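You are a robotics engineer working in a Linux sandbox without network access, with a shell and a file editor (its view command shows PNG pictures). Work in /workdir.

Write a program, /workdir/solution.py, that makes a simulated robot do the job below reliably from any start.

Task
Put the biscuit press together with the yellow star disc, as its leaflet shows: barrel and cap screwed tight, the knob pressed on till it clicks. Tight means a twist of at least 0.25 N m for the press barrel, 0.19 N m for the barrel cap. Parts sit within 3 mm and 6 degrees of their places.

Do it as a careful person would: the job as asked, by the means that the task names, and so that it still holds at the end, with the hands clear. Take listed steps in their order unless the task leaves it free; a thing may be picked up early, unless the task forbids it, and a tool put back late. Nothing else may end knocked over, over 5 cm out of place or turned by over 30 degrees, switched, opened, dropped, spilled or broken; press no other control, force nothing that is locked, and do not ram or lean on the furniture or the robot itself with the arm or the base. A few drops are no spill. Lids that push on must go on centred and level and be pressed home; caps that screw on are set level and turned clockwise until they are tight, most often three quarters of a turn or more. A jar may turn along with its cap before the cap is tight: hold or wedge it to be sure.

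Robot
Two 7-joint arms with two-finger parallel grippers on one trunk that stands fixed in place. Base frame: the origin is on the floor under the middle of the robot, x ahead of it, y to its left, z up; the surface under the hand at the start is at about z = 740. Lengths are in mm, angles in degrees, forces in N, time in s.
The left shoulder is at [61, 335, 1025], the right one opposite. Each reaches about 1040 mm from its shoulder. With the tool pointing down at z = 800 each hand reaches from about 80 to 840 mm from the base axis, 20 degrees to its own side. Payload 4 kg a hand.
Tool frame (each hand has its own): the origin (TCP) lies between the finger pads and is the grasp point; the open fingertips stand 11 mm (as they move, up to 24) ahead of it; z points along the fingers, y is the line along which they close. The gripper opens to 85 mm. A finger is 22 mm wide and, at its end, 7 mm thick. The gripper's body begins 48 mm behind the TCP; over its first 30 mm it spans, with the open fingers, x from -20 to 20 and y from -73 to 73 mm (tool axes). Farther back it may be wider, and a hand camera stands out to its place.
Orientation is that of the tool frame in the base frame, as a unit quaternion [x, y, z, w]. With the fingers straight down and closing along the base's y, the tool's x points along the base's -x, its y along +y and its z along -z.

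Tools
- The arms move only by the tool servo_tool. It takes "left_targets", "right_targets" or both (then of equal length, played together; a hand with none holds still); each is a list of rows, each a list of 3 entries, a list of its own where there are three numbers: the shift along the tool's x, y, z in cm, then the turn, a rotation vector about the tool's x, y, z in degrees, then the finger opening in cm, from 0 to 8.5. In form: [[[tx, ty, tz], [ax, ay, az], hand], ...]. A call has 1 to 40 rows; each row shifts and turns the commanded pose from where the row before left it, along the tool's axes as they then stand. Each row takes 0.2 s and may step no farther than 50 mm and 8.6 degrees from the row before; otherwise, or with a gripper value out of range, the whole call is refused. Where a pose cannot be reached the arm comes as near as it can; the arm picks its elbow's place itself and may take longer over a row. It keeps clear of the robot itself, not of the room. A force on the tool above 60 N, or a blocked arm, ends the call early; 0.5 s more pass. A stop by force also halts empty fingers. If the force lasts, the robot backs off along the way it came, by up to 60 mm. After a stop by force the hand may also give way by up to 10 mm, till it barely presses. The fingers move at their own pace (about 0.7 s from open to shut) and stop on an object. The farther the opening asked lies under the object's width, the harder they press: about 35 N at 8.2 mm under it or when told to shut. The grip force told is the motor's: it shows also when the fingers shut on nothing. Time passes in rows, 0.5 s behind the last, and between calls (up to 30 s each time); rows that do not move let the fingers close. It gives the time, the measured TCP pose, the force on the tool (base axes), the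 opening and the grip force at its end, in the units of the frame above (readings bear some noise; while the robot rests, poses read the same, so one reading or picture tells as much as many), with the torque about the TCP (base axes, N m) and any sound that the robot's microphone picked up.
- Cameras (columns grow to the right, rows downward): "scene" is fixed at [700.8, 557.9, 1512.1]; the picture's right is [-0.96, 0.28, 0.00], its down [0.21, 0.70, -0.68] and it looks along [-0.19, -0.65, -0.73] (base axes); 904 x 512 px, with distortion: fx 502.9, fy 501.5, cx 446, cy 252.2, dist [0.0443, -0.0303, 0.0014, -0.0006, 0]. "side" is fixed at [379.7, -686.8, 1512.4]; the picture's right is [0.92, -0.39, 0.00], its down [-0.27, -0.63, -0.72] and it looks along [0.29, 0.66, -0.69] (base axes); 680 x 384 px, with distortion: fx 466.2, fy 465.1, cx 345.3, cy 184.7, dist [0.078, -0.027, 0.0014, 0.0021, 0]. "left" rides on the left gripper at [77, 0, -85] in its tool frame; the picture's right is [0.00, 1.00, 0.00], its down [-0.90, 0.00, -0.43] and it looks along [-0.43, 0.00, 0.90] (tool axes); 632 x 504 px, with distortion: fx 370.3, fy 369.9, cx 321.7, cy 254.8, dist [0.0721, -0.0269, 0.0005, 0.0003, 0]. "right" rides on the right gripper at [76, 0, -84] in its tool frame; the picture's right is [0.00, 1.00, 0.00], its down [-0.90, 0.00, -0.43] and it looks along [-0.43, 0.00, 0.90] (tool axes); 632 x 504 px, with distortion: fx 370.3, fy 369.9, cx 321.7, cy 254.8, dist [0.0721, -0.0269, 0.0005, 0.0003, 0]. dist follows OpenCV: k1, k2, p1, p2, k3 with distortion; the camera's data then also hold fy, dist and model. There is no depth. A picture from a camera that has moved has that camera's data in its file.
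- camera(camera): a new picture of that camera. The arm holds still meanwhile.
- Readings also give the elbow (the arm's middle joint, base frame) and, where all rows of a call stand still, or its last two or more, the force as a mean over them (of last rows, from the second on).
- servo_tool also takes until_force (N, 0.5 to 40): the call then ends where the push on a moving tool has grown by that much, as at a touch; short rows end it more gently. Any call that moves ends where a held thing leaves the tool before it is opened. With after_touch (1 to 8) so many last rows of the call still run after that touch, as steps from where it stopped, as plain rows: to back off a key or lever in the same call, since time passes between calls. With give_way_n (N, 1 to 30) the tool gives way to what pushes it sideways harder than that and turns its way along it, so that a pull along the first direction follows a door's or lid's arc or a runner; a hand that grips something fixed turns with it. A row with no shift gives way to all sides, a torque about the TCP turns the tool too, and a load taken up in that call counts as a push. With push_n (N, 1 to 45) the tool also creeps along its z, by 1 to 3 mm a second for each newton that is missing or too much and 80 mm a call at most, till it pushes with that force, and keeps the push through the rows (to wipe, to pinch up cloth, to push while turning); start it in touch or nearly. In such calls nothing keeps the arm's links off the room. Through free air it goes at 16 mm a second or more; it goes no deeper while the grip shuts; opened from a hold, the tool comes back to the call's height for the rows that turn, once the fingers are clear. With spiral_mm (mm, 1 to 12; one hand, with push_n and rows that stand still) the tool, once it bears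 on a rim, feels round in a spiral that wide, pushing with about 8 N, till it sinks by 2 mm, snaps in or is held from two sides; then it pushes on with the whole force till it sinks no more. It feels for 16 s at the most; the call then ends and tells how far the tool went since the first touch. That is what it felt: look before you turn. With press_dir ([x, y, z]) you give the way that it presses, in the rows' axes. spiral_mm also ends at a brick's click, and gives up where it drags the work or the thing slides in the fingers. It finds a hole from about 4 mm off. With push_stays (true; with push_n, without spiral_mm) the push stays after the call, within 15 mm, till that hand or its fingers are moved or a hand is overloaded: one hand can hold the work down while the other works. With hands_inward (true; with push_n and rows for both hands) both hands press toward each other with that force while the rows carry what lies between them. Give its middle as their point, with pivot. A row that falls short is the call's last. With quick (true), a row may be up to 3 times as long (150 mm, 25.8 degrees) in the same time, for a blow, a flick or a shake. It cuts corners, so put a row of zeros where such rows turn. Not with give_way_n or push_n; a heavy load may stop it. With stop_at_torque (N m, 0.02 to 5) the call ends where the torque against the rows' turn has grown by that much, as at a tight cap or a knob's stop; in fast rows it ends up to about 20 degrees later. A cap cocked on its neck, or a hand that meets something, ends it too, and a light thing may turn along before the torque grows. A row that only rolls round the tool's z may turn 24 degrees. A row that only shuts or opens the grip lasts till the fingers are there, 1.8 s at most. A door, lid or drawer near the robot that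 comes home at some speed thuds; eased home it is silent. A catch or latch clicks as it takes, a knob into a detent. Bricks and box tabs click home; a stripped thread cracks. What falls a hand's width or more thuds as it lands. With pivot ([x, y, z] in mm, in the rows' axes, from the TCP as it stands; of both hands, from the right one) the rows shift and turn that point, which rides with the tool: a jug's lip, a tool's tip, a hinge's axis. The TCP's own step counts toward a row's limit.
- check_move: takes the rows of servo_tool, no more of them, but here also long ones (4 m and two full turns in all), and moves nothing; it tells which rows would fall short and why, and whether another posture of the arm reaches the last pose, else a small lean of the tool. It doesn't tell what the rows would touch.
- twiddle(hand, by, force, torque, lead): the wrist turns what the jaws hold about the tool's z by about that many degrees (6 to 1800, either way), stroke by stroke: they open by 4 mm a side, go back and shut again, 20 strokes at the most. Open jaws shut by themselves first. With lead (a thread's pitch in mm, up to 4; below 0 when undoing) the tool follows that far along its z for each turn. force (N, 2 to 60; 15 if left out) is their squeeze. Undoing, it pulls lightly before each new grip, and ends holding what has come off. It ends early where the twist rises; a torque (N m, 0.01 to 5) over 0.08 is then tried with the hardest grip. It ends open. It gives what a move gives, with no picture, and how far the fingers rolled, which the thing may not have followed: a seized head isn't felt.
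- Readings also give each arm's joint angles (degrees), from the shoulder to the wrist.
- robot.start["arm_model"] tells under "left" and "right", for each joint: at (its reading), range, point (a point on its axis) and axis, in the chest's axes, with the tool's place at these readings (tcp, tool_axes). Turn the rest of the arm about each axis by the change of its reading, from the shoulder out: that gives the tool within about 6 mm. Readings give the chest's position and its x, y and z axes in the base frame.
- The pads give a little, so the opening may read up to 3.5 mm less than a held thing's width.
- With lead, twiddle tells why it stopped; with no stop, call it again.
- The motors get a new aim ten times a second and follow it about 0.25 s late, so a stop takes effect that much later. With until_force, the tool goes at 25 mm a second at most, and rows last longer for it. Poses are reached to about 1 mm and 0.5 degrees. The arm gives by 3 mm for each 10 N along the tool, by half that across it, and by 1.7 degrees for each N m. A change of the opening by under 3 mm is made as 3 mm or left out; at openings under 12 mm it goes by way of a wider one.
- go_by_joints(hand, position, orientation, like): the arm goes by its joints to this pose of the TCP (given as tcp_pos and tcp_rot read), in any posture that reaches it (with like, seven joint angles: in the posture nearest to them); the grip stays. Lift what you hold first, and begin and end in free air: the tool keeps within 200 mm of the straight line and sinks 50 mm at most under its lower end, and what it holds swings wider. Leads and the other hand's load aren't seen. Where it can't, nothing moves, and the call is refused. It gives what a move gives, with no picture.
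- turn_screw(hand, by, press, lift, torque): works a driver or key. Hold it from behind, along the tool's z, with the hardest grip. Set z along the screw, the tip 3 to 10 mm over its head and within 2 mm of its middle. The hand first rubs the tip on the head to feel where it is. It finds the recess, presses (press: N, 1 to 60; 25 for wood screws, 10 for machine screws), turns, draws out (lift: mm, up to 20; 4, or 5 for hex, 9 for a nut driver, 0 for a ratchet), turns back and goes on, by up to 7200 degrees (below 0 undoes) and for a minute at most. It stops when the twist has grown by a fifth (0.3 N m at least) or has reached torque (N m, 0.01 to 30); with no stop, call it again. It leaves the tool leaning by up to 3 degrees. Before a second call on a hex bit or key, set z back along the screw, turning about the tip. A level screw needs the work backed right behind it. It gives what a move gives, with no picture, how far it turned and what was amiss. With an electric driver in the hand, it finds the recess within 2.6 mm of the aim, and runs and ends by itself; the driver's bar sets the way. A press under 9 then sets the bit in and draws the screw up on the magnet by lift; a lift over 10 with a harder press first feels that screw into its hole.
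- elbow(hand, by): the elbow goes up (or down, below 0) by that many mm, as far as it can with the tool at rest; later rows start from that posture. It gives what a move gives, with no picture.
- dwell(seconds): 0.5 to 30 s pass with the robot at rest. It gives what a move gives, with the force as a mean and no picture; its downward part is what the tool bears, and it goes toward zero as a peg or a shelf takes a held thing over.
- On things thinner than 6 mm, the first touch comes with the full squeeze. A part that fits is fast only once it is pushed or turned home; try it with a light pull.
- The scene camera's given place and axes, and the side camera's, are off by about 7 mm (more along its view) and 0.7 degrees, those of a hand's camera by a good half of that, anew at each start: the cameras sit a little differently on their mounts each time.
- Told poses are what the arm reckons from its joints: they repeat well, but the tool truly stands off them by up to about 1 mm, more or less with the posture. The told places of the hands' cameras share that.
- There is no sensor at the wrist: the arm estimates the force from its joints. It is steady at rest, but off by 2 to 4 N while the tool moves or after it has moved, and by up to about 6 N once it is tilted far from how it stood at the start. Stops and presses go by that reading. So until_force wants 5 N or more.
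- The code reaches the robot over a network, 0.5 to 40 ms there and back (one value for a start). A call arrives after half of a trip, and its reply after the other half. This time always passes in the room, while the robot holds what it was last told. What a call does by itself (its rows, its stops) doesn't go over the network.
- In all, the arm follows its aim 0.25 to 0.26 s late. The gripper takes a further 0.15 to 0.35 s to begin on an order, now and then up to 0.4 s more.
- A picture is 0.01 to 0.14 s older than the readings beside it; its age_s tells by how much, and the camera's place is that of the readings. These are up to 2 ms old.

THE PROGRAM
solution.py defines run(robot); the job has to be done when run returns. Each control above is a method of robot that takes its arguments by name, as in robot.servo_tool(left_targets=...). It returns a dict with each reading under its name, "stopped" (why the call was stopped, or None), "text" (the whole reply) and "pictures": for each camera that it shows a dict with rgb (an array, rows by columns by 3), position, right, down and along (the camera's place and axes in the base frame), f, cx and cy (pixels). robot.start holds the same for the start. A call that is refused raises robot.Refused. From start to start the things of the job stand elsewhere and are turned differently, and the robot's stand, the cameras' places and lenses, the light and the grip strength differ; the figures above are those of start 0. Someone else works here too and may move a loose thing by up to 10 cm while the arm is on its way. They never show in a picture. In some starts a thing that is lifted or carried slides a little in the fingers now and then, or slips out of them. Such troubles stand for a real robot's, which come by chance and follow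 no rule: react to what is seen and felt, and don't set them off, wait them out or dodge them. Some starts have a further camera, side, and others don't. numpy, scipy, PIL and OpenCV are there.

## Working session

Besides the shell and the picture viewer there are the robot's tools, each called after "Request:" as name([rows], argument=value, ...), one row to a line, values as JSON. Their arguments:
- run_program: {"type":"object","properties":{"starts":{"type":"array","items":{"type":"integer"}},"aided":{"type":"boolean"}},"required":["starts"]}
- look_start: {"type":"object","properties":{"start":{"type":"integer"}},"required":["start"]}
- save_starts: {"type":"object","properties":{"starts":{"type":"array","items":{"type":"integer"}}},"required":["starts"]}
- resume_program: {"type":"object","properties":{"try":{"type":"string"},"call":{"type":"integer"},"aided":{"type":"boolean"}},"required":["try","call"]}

Start 0 reads:
time: 0.0
left_tcp_pos: [444.4, 118.6, 1064.9]
left_tcp_rot: [-0.002, 1.0, 0.0, 0.0]
left_wrist_force: [0.0, 0.0, 0.0]
left_ft_torque: [0.0, 0.0, 0.0]
left_gripper_width: 85.3
left_gripper_force: 0.1
left_joint angles: [7.6, 20.7, -31.0, 80.7, 10.6, 81.6, 141.3]
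left_elbow: [205.1, 316.9, 1419.8]
right_tcp_pos: [459.5, -290.3, 1064.4]
right_tcp_rot: [0.001, 1.0, 0.0, 0.001]
right_wrist_force: [0.0, 0.0, 0.0]
right_ft_torque: [0.0, 0.0, 0.0]
right_gripper_width: 85.3
right_gripper_force: 0.1
right_joint angles: [-43.0, 34.0, -83.1, 86.9, 33.7, 88.7, 140.3]
right_elbow: [221.0, -494.9, 1377.1]
chest position: [0.1, -0.1, 1024.7]
chest axes: [[1.0, 0.0004, 0.0], [-0.0004, 1.0, 0.0], [0.0, 0.0, 1.0]]
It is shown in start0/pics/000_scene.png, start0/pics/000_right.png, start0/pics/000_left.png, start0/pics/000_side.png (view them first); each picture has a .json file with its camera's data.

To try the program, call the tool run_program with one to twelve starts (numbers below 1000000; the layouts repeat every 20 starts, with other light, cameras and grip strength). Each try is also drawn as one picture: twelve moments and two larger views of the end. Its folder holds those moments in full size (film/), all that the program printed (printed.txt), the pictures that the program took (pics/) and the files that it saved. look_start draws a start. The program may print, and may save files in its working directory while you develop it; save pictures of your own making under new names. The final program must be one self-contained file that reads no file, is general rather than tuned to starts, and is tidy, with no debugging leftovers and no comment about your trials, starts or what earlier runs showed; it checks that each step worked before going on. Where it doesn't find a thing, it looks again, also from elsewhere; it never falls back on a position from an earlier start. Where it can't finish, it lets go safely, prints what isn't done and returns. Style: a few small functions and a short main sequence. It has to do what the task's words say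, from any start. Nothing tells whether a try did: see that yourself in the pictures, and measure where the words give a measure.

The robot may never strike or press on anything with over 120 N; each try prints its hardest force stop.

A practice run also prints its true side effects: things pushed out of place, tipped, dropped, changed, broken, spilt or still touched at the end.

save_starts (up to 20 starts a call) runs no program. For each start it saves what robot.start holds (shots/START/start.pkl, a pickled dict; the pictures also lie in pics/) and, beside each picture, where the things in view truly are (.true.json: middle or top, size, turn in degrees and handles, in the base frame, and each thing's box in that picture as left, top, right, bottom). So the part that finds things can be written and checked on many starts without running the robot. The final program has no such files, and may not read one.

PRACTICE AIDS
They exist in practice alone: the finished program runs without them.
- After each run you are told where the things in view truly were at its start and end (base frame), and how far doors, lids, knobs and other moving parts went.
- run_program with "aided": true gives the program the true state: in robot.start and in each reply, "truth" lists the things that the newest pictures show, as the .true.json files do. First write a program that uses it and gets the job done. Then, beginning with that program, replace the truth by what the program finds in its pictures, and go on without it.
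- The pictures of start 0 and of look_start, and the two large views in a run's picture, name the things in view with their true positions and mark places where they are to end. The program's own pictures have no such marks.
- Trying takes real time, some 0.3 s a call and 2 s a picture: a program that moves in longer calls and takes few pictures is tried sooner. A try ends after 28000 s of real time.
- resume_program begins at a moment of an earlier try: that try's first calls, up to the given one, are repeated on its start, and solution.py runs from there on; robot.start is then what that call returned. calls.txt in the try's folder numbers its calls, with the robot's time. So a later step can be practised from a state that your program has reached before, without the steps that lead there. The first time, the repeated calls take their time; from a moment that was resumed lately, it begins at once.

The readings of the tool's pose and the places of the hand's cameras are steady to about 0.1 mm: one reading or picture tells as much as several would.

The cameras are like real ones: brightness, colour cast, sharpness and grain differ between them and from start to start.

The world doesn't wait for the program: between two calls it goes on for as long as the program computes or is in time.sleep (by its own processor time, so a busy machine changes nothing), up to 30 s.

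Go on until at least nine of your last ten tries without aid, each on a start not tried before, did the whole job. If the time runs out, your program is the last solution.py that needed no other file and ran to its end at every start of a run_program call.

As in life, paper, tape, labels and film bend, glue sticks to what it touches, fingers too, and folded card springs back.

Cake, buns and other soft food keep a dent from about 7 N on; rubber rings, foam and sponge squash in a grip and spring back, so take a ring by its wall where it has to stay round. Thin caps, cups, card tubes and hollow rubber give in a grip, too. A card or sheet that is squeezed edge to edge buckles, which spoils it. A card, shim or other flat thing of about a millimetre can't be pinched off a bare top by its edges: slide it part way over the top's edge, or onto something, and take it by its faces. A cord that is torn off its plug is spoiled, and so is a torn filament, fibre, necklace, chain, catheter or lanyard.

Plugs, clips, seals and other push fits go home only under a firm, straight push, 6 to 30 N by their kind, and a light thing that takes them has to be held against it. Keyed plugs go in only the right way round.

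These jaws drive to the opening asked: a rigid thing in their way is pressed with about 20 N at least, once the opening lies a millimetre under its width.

```bash
cd /workdir; ls -laR . | head -50; nproc; free -g; python3 -c "import cv2, numpy, scipy; print(cv2.__version__, numpy.__version__, scipy.__version__)"; python3 --version; pip list 2>/dev/null
```

```text
.:
total 16
drwxr-xr-x  4 agent agent 4096 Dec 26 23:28 .
drwxr-xr-x 22 root  root  4096 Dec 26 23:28 ..
drwxr-xr-x  2 agent agent 4096 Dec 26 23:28 pics
drwxr-xr-x  3 agent agent 4096 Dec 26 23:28 start0

./pics:
total 8
drwxr-xr-x 2 agent agent 4096 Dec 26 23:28 .
drwxr-xr-x 4 agent agent 4096 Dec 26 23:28 ..

./start0:
total 12
drwxr-xr-x 3 agent agent 4096 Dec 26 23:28 .
drwxr-xr-x 4 agent agent 4096 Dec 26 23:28 ..
drwxr-xr-x 2 agent agent 4096 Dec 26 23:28 pics

./start0/pics:
total 1916
drwxr-xr-x 2 agent agent   4096 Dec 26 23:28 .
drwxr-xr-x 3 agent agent   4096 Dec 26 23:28 ..
-rw-r--r-- 1 agent agent    267 Jan  1  1970 000_left.json
-rw-r--r-- 1 agent agent 474897 Jan  1  1970 000_left.png
-rw-r--r-- 1 agent agent    272 Jan  1  1970 000_right.json
-rw-r--r-- 1 agent agent 408838 Jan  1  1970 000_right.png
-rw-r--r-- 1 agent agent    275 Jan  1  1970 000_scene.json
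-rw-r--r-- 1 agent agent 680205 Jan  1  1970 000_scene.png
-rw-r--r-- 1 agent agent    273 Jan  1  1970 000_side.json
-rw-r--r-- 1 agent agent 368004 Jan  1  1970 000_side.png
2
               total        used        free      shared  buff/cache   available
Mem:               3           0           3           0           0           3
Swap:              0           0           0
4.12.0 2.3.5 1.16.1
Python 3.13.15
```

View /workdir/start0/pics/000_scene.png

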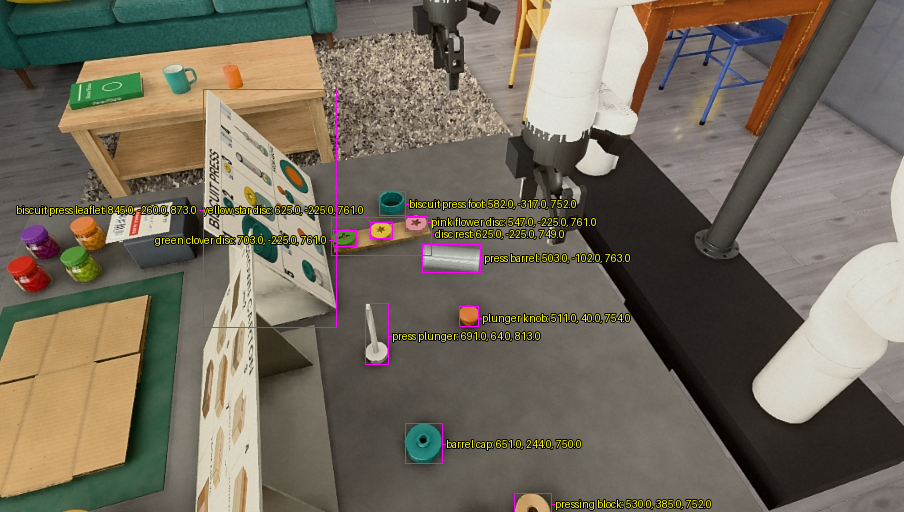

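View /workdir/start0/pics/000_right.png

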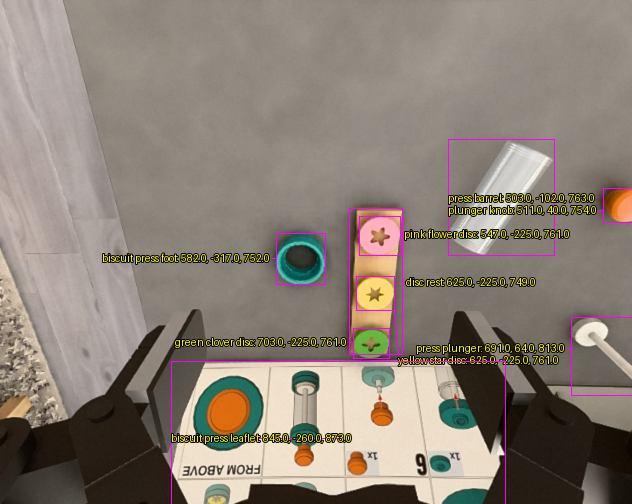

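View /workdir/start0/pics/000_left.png

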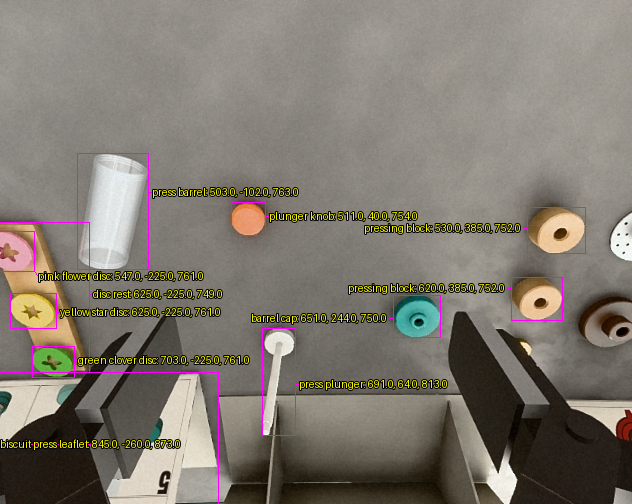

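View /workdir/start0/pics/000_side.png

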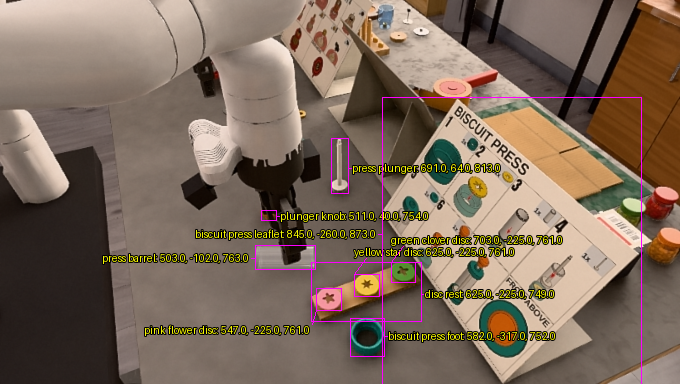

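Request:
save_starts(starts=[0,1,2,3,4,5,6,7,8,9,10,11,12,13,14,15,16,17,18,19])

```text
shots/0: start.pkl, pics/000_scene.true.json, pics/000_right.true.json, pics/000_left.true.json, pics/000_side.true.json
shots/1: start.pkl, pics/000_scene.true.json, pics/000_right.true.json, pics/000_left.true.json, pics/000_side.true.json
shots/2: start.pkl, pics/000_scene.true.json, pics/000_right.true.json, pics/000_left.true.json, pics/000_side.true.json
shots/3: start.pkl, pics/000_scene.true.json, pics/000_right.true.json, pics/000_left.true.json, pics/000_side.true.json
shots/4: start.pkl, pics/000_scene.true.json, pics/000_right.true.json, pics/000_left.true.json, pics/000_side.true.json
shots/5: start.pkl, pics/000_scene.true.json, pics/000_right.true.json, pics/000_left.true.json, pics/000_side.true.json
shots/6: start.pkl, pics/000_scene.true.json, pics/000_right.true.json, pics/000_left.true.json, pics/000_side.true.json
shots/7: start.pkl, pics/000_scene.true.json, pics/000_right.true.json, pics/000_left.true.json, pics/000_side.true.json
shots/8: start.pkl, pics/000_scene.true.json, pics/000_right.true.json, pics/000_left.true.json, pics/000_side.true.json
shots/9: start.pkl, pics/000_scene.true.json, pics/000_right.true.json, pics/000_left.true.json, pics/000_side.true.json
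shots/10: start.pkl, pics/000_scene.true.json, pics/000_right.true.json, pics/000_left.true.json, pics/000_side.true.json
shots/11: start.pkl, pics/000_scene.true.json, pics/000_right.true.json, pics/000_left.true.json, pics/000_side.true.json
shots/12: start.pkl, pics/000_scene.true.json, pics/000_right.true.json, pics/000_left.true.json, pics/000_side.true.json
shots/13: start.pkl, pics/000_scene.true.json, pics/000_right.true.json, pics/000_left.true.json, pics/000_side.true.json
shots/14: start.pkl, pics/000_scene.true.json, pics/000_right.true.json, pics/000_left.true.json, pics/000_side.true.json
shots/15: start.pkl, pics/000_scene.true.json, pics/000_right.true.json, pics/000_left.true.json, pics/000_side.true.json
shots/16: start.pkl, pics/000_scene.true.json, pics/000_right.true.json, pics/000_left.true.json, pics/000_side.true.json
shots/17: start.pkl, pics/000_scene.true.json, pics/000_right.true.json, pics/000_left.true.json, pics/000_side.true.json
shots/18: start.pkl, pics/000_scene.true.json, pics/000_right.true.json, pics/000_left.true.json, pics/000_side.true.json
shots/19: start.pkl, pics/000_scene.true.json, pics/000_right.true.json, pics/000_left.true.json, pics/000_side.true.json
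```

```bash
cd /workdir; cat start0/pics/*.json; ls -R shots | head -40
```

```text
{"position": [368.1, 117.1, 1150.3], "right": [-0.0032, 1.0, -0.0003], "down": [0.9029, 0.003, 0.43], "along": [0.43, 0.0011, -0.9029], "f": 370.3, "cx": 321.7, "cy": 254.8, "fy": 369.9, "dist": [0.0721, -0.0269, 0.0005, 0.0003, 0], "model": "radial", "age_s": 0.025}{"position": [382.4, -289.7, 1148.2], "right": [0.002, 1.0, -0.001], "down": [0.9024, -0.0014, 0.4308], "along": [0.4308, -0.0019, -0.9024], "f": 370.3, "cx": 321.7, "cy": 254.8, "fy": 369.9, "dist": [0.0721, -0.0269, 0.0005, 0.0003, 0], "model": "radial", "age_s": 0.029}{"position": [700.8, 557.9, 1512.1], "right": [-0.9593, 0.2824, 0.0], "down": [0.2066, 0.7019, -0.6817], "along": [-0.1925, -0.6539, -0.7317], "f": 502.9, "cx": 446.0, "cy": 252.2, "fy": 501.5, "dist": [0.0443, -0.0303, 0.0014, -0.0006, 0], "model": "radial", "age_s": 0.035}{"position": [379.7, -686.8, 1512.4], "right": [0.9187, -0.3948, 0.0], "down": [-0.2725, -0.6342, -0.7236], "along": [0.2857, 0.6648, -0.6902], "f": 466.2, "cx": 345.3, "cy": 184.7, "fy": 465.1, "dist": [0.078, -0.027, 0.0014, 0.0021, 0], "model": "radial", "age_s": 0.041}shots:
0
1
10
11
12
13
14
15
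16
17
18
19
2
3
4
5
6
7
8
9

shots/0:
pics
start.pkl

shots/0/pics:
000_left.json
000_left.png
000_left.true.json
000_right.json
000_right.png
000_right.true.json
000_scene.json
000_scene.png
000_scene.true.json
000_side.json
000_side.png
000_side.true.json
```

```bash
cd /workdir; cat shots/0/pics/000_scene.true.json; echo; cat shots/0/pics/000_left.true.json; echo; python3 -c "
import pickle
s=pickle.load(open('shots/0/start.pkl','rb'))
for k,v in s.items():
    if k=='pictures':
        for c,p in v.items(): print(c,{a:(b if a!='rgb' else b.shape) for a,b in p.items()})
    else: print(k,repr(v))
"
```

```text
{"time_s": 0.0, "things": [{"name": "biscuit press foot", "centre": [582.0, -317.0, 752.0], "size": [58.0, 58.0, 25.0], "yaw": -86.0, "tilt": 0, "foot_top_z": [740.0, 765.0], "box": [379, 191, 405, 215]}, {"name": "yellow star disc", "centre": [625.0, -225.0, 761.0], "size": [47.0, 47.0, 5.0], "yaw": 90.0, "tilt": 0, "foot_top_z": [759.0, 764.0], "box": [370, 222, 392, 238]}, {"name": "press plunger", "centre": [691.0, 64.0, 813.0], "size": [39.0, 39.0, 147.0], "yaw": -171.0, "tilt": 0, "foot_top_z": [740.0, 887.0], "box": [365, 303, 388, 364]}, {"name": "press barrel", "centre": [503.0, -102.0, 763.0], "size": [47.0, 47.0, 115.0], "yaw": 157.0, "tilt": 90, "foot_top_z": [740.0, 787.0], "box": [422, 244, 480, 272]}, {"name": "barrel cap", "centre": [651.0, 244.0, 750.0], "size": [57.0, 57.0, 20.0], "yaw": 109.0, "tilt": 0, "foot_top_z": [740.0, 760.0], "box": [405, 423, 442, 463]}, {"name": "plunger knob", "centre": [511.0, 40.0, 754.0], "size": [36.0, 36.0, 29.0], "yaw": 77.0, "tilt": 0, "foot_top_z": [740.0, 769.0], "box": [459, 306, 478, 326]}, {"name": "pink flower disc", "centre": [547.0, -225.0, 761.0], "size": [47.0, 47.0, 5.0], "yaw": 90.0, "tilt": 0,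 "foot_top_z": [759.0, 764.0], "box": [405, 216, 427, 231]}, {"name": "disc rest", "centre": [625.0, -225.0, 749.0], "size": [210.0, 52.0, 19.0], "yaw": -180.0, "tilt": 0, "foot_top_z": [740.0, 759.0], "box": [331, 217, 431, 255]}, {"name": "green clover disc", "centre": [703.0, -225.0, 761.0], "size": [47.0, 47.0, 5.0], "yaw": 90.0, "tilt": 0, "foot_top_z": [759.0, 764.0], "box": [333, 230, 356, 246]}, {"name": "pressing block", "centre": [530.0, 385.0, 752.0], "size": [48.0, 48.0, 24.0], "yaw": 90.0, "tilt": 0, "foot_top_z": [740.0, 764.0], "box": [514, 493, 551, 514]}, {"name": "pressing block", "centre": [620.0, 385.0, 752.0], "size": [48.0, 48.0, 24.0], "yaw": 90.0, "tilt": 0, "foot_top_z": [740.0, 764.0]}, {"name": "biscuit press leaflet", "centre": [845.0, -260.0, 873.0], "size": [420.0, 193.0, 265.0], "yaw": -89.0, "tilt": 0, "foot_top_z": [740.0, 1005.0], "box": [203, 89, 336, 327]}]}
{"time_s": 0.0, "things": [{"name": "biscuit press foot", "centre": [582.0, -317.0, 752.0], "size": [58.0, 58.0, 25.0], "yaw": -86.0, "tilt": 0, "foot_top_z": [740.0, 765.0]}, {"name": "yellow star disc", "centre": [625.0, -225.0, 761.0], "size": [47.0, 47.0, 5.0], "yaw": 90.0, "tilt": 0, "foot_top_z": [759.0, 764.0], "box": [10, 293, 56, 328]}, {"name": "press plunger", "centre": [691.0, 64.0, 813.0], "size": [39.0, 39.0, 147.0], "yaw": -171.0, "tilt": 0, "foot_top_z": [740.0, 887.0], "box": [262, 328, 295, 435]}, {"name": "press barrel", "centre": [503.0, -102.0, 763.0], "size": [47.0, 47.0, 115.0], "yaw": 157.0, "tilt": 90, "foot_top_z": [740.0, 787.0], "box": [77, 153, 148, 269]}, {"name": "barrel cap", "centre": [651.0, 244.0, 750.0], "size": [57.0, 57.0, 20.0], "yaw": 109.0, "tilt": 0, "foot_top_z": [740.0, 760.0], "box": [393, 295, 440, 337]}, {"name": "plunger knob", "centre":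 [511.0, 40.0, 754.0], "size": [36.0, 36.0, 29.0], "yaw": 77.0, "tilt": 0, "foot_top_z": [740.0, 769.0], "box": [231, 202, 265, 235]}, {"name": "pink flower disc", "centre": [547.0, -225.0, 761.0], "size": [47.0, 47.0, 5.0], "yaw": 90.0, "tilt": 0, "foot_top_z": [759.0, 764.0], "box": [-3, 231, 34, 271]}, {"name": "disc rest", "centre": [625.0, -225.0, 749.0], "size": [210.0, 52.0, 19.0], "yaw": -180.0, "tilt": 0, "foot_top_z": [740.0, 759.0], "box": [-4, 222, 89, 372]}, {"name": "green clover disc", "centre": [703.0, -225.0, 761.0], "size": [47.0, 47.0, 5.0], "yaw": 90.0, "tilt": 0, "foot_top_z": [759.0, 764.0], "box": [32, 346, 74, 377]}, {"name": "pressing block", "centre": [530.0, 385.0, 752.0], "size": [48.0, 48.0, 24.0], "yaw": 90.0, "tilt": 0, "foot_top_z": [740.0, 764.0], "box": [527, 207, 585, 253]}, {"name": "pressing block", "centre": [620.0, 385.0, 752.0], "size": [48.0, 48.0, 24.0], "yaw": 90.0, "tilt": 0, "foot_top_z": [740.0, 764.0], "box": [511, 277, 562, 320]}, {"name": "biscuit press leaflet", "centre": [845.0, -260.0, 873.0], "size": [420.0, 193.0, 265.0], "yaw": -89.0, "tilt": 0, "foot_top_z": [740.0, 1005.0], "box": [-6, 372, 218, 517]}]}
stopped None
text 'time: 0.0\nleft_tcp_pos: [444.4, 118.6, 1064.9]\nleft_tcp_rot: [-0.002, 1.0, 0.0, 0.0]\nleft_wrist_force: [0.0, 0.0, 0.0]\nleft_ft_torque: [0.0, 0.0, 0.0]\nleft_gripper_width: 85.3\nleft_gripper_force: 0.1\nleft_joint angles: [7.6, 20.7, -31.0, 80.7, 10.6, 81.6, 141.3]\nleft_elbow: [205.1, 316.9, 1419.8]\nright_tcp_pos: [459.5, -290.3, 1064.4]\nright_tcp_rot: [0.001, 1.0, 0.0, 0.001]\nright_wrist_force: [0.0, 0.0, 0.0]\nright_ft_torque: [0.0, 0.0, 0.0]\nright_gripper_width: 85.3\nright_gripper_force: 0.1\nright_joint angles: [-43.0, 34.0, -83.1, 86.9, 33.7, 88.7, 140.3]\nright_elbow: [221.0, -494.9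, 1377.1]\nchest position: [0.1, -0.1, 1024.7]\nchest axes: [[1.0, 0.0004, 0.0], [-0.0004, 1.0, 0.0], [0.0, 0.0, 1.0]]'
time 0.0
left_tcp_pos [444.4, 118.6, 1064.9]
left_tcp_rot [-0.002, 1.0, 0.0, 0.0]
left_wrist_force [0.0, 0.0, 0.0]
left_ft_torque [0.0, 0.0, 0.0]
left_gripper_width 85.3
left_gripper_force 0.1
left_joint angles [7.6, 20.7, -31.0, 80.7, 10.6, 81.6, 141.3]
left_elbow [205.1, 316.9, 1419.8]
right_tcp_pos [459.5, -290.3, 1064.4]
right_tcp_rot [0.001, 1.0, 0.0, 0.001]
right_wrist_force [0.0, 0.0, 0.0]
right_ft_torque [0.0, 0.0, 0.0]
right_gripper_width 85.3
right_gripper_force 0.1
right_joint angles [-43.0, 34.0, -83.1, 86.9, 33.7, 88.7, 140.3]
right_elbow [221.0, -494.9, 1377.1]
chest position [0.1, -0.1, 1024.7]
chest axes [[1.0, 0.0004, 0.0], [-0.0004, 1.0, 0.0], [0.0, 0.0, 1.0]]
scene {'position': array([ 700.8,  557.9, 1512.1]), 'right': array([-0.9593,  0.2824,  0.    ]), 'down': array([ 0.2066,  0.7019, -0.6817]), 'along': array([-0.1925, -0.6539, -0.7317]), 'f': 502.9, 'cx': 446.0, 'cy': 252.2, 'fy': 501.5, 'dist': array([ 0.0443, -0.0303,  0.0014, -0.0006,  0.    ]), 'model': 'radial', 'age_s': 0.035, 'rgb': (512, 904, 3)}
right {'position': array([ 382.4, -289.7, 1148.2]), 'right': array([ 0.002,  1.   , -0.001]), 'down': array([ 0.9024, -0.0014,  0.4308]), 'along': array([ 0.4308, -0.0019, -0.9024]), 'f': 370.3, 'cx': 321.7, 'cy': 254.8, 'fy': 369.9, 'dist': array([ 0.0721, -0.0269,  0.0005,  0.0003,  0.    ]), 'model': 'radial', 'age_s': 0.029, 'rgb': (504, 632, 3)}
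left {'position': array([ 368.1,  117.1, 1150.3]), 'right': array([-3.2e-03,  1.0e+00, -3.0e-04]), 'down': array([0.9029, 0.003 , 0.43  ]), 'along': array([ 0.43  ,  0.0011, -0.9029]), 'f': 370.3, 'cx': 321.7, 'cy': 254.8, 'fy': 369.9, 'dist': array([ 0.0721, -0.0269,  0.0005,  0.0003,  0.    ]), 'model': 'radial', 'age_s': 0.025, 'rgb': (504, 632, 3)}
side {'position': array([ 379.7, -686.8, 1512.4]), 'right': array([ 0.9187, -0.3948,  0.    ]), 'down': array([-0.2725, -0.6342, -0.7236]), 'along': array([ 0.2857,  0.6648, -0.6902]), 'f': 466.2, 'cx': 345.3, 'cy': 184.7, 'fy': 465.1, 'dist': array([ 0.078 , -0.027 ,  0.0014,  0.0021,  0.    ]), 'model': 'radial', 'age_s': 0.041, 'rgb': (384, 680, 3)}
arm_model {'left': {'at': [7.56, 20.69, -30.99, 80.66, 10.6, 81.56, 141.35], 'range': [[-175.0, 175.0], [-126.0, 126.0], [-175.0, 175.0], [2.0, 145.0], [-175.0, 175.0], [-117.0, 117.0], [-175.0, 175.0]], 'point': [[60.0, 330.0, -128.4], [60.7, 335.3, 0.0], [135.2, 331.9, 196.8], [205.1, 317.1, 394.8], [362.8, 183.8, 365.3], [444.7, 118.5, 349.7], [444.6, 118.4, 182.3]], 'axis': [[0.0, 0.0, -1.0], [0.1316, 0.9913, 0.0], [0.3502, -0.0465, 0.9355], [0.5903, 0.7864, -0.1819], [0.7744, -0.6154, -0.147], [0.6221, 0.7829, 0.0001], [-0.0002, 0.0002, -1.0]], 'slides': [False, False, False, False, False, False, False], 'tcp': [444.6, 118.4, 40.2], 'tool_axes': [[-1.0, -0.0031, 0.0002], [-0.0031, 1.0, 0.0002], [-0.0002, 0.0002, -1.0]]}, 'right': {'at': [-43.04, 33.96, -83.13, 86.92, 33.74, 88.69, 140.34], 'range': [[-175.0, 175.0], [-126.0, 126.0], [-175.0, 175.0], [2.0, 145.0], [-175.0, 175.0], [-117.0, 117.0], [-175.0, 175.0]], 'point': [[60.0, -330.0, -128.4], [56.3, -333.9, 0.0], [137.9, -418.8, 174.5], [220.5, -494.9, 352.5], [377.9, -358.1, 351.4], [459.4, -290.6, 349.1], [459.5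, -290.4, 181.6]], 'axis': [[0.0, 0.0, 1.0], [0.6825, 0.7308, 0.0], [-0.4083, 0.3813, -0.8294], [-0.5201, 0.6495, 0.5547], [-0.7711, -0.6364, 0.0221], [-0.6366, 0.7712, -0.0007], [-0.001, 0.0, 1.0]], 'slides': [False, False, False, False, False, False, False], 'tcp': [459.6, -290.4, 39.6], 'tool_axes': [[-1.0, 0.0022, -0.001], [0.0022, 1.0, 0.0], [0.001, 0.0, -1.0]]}}
```

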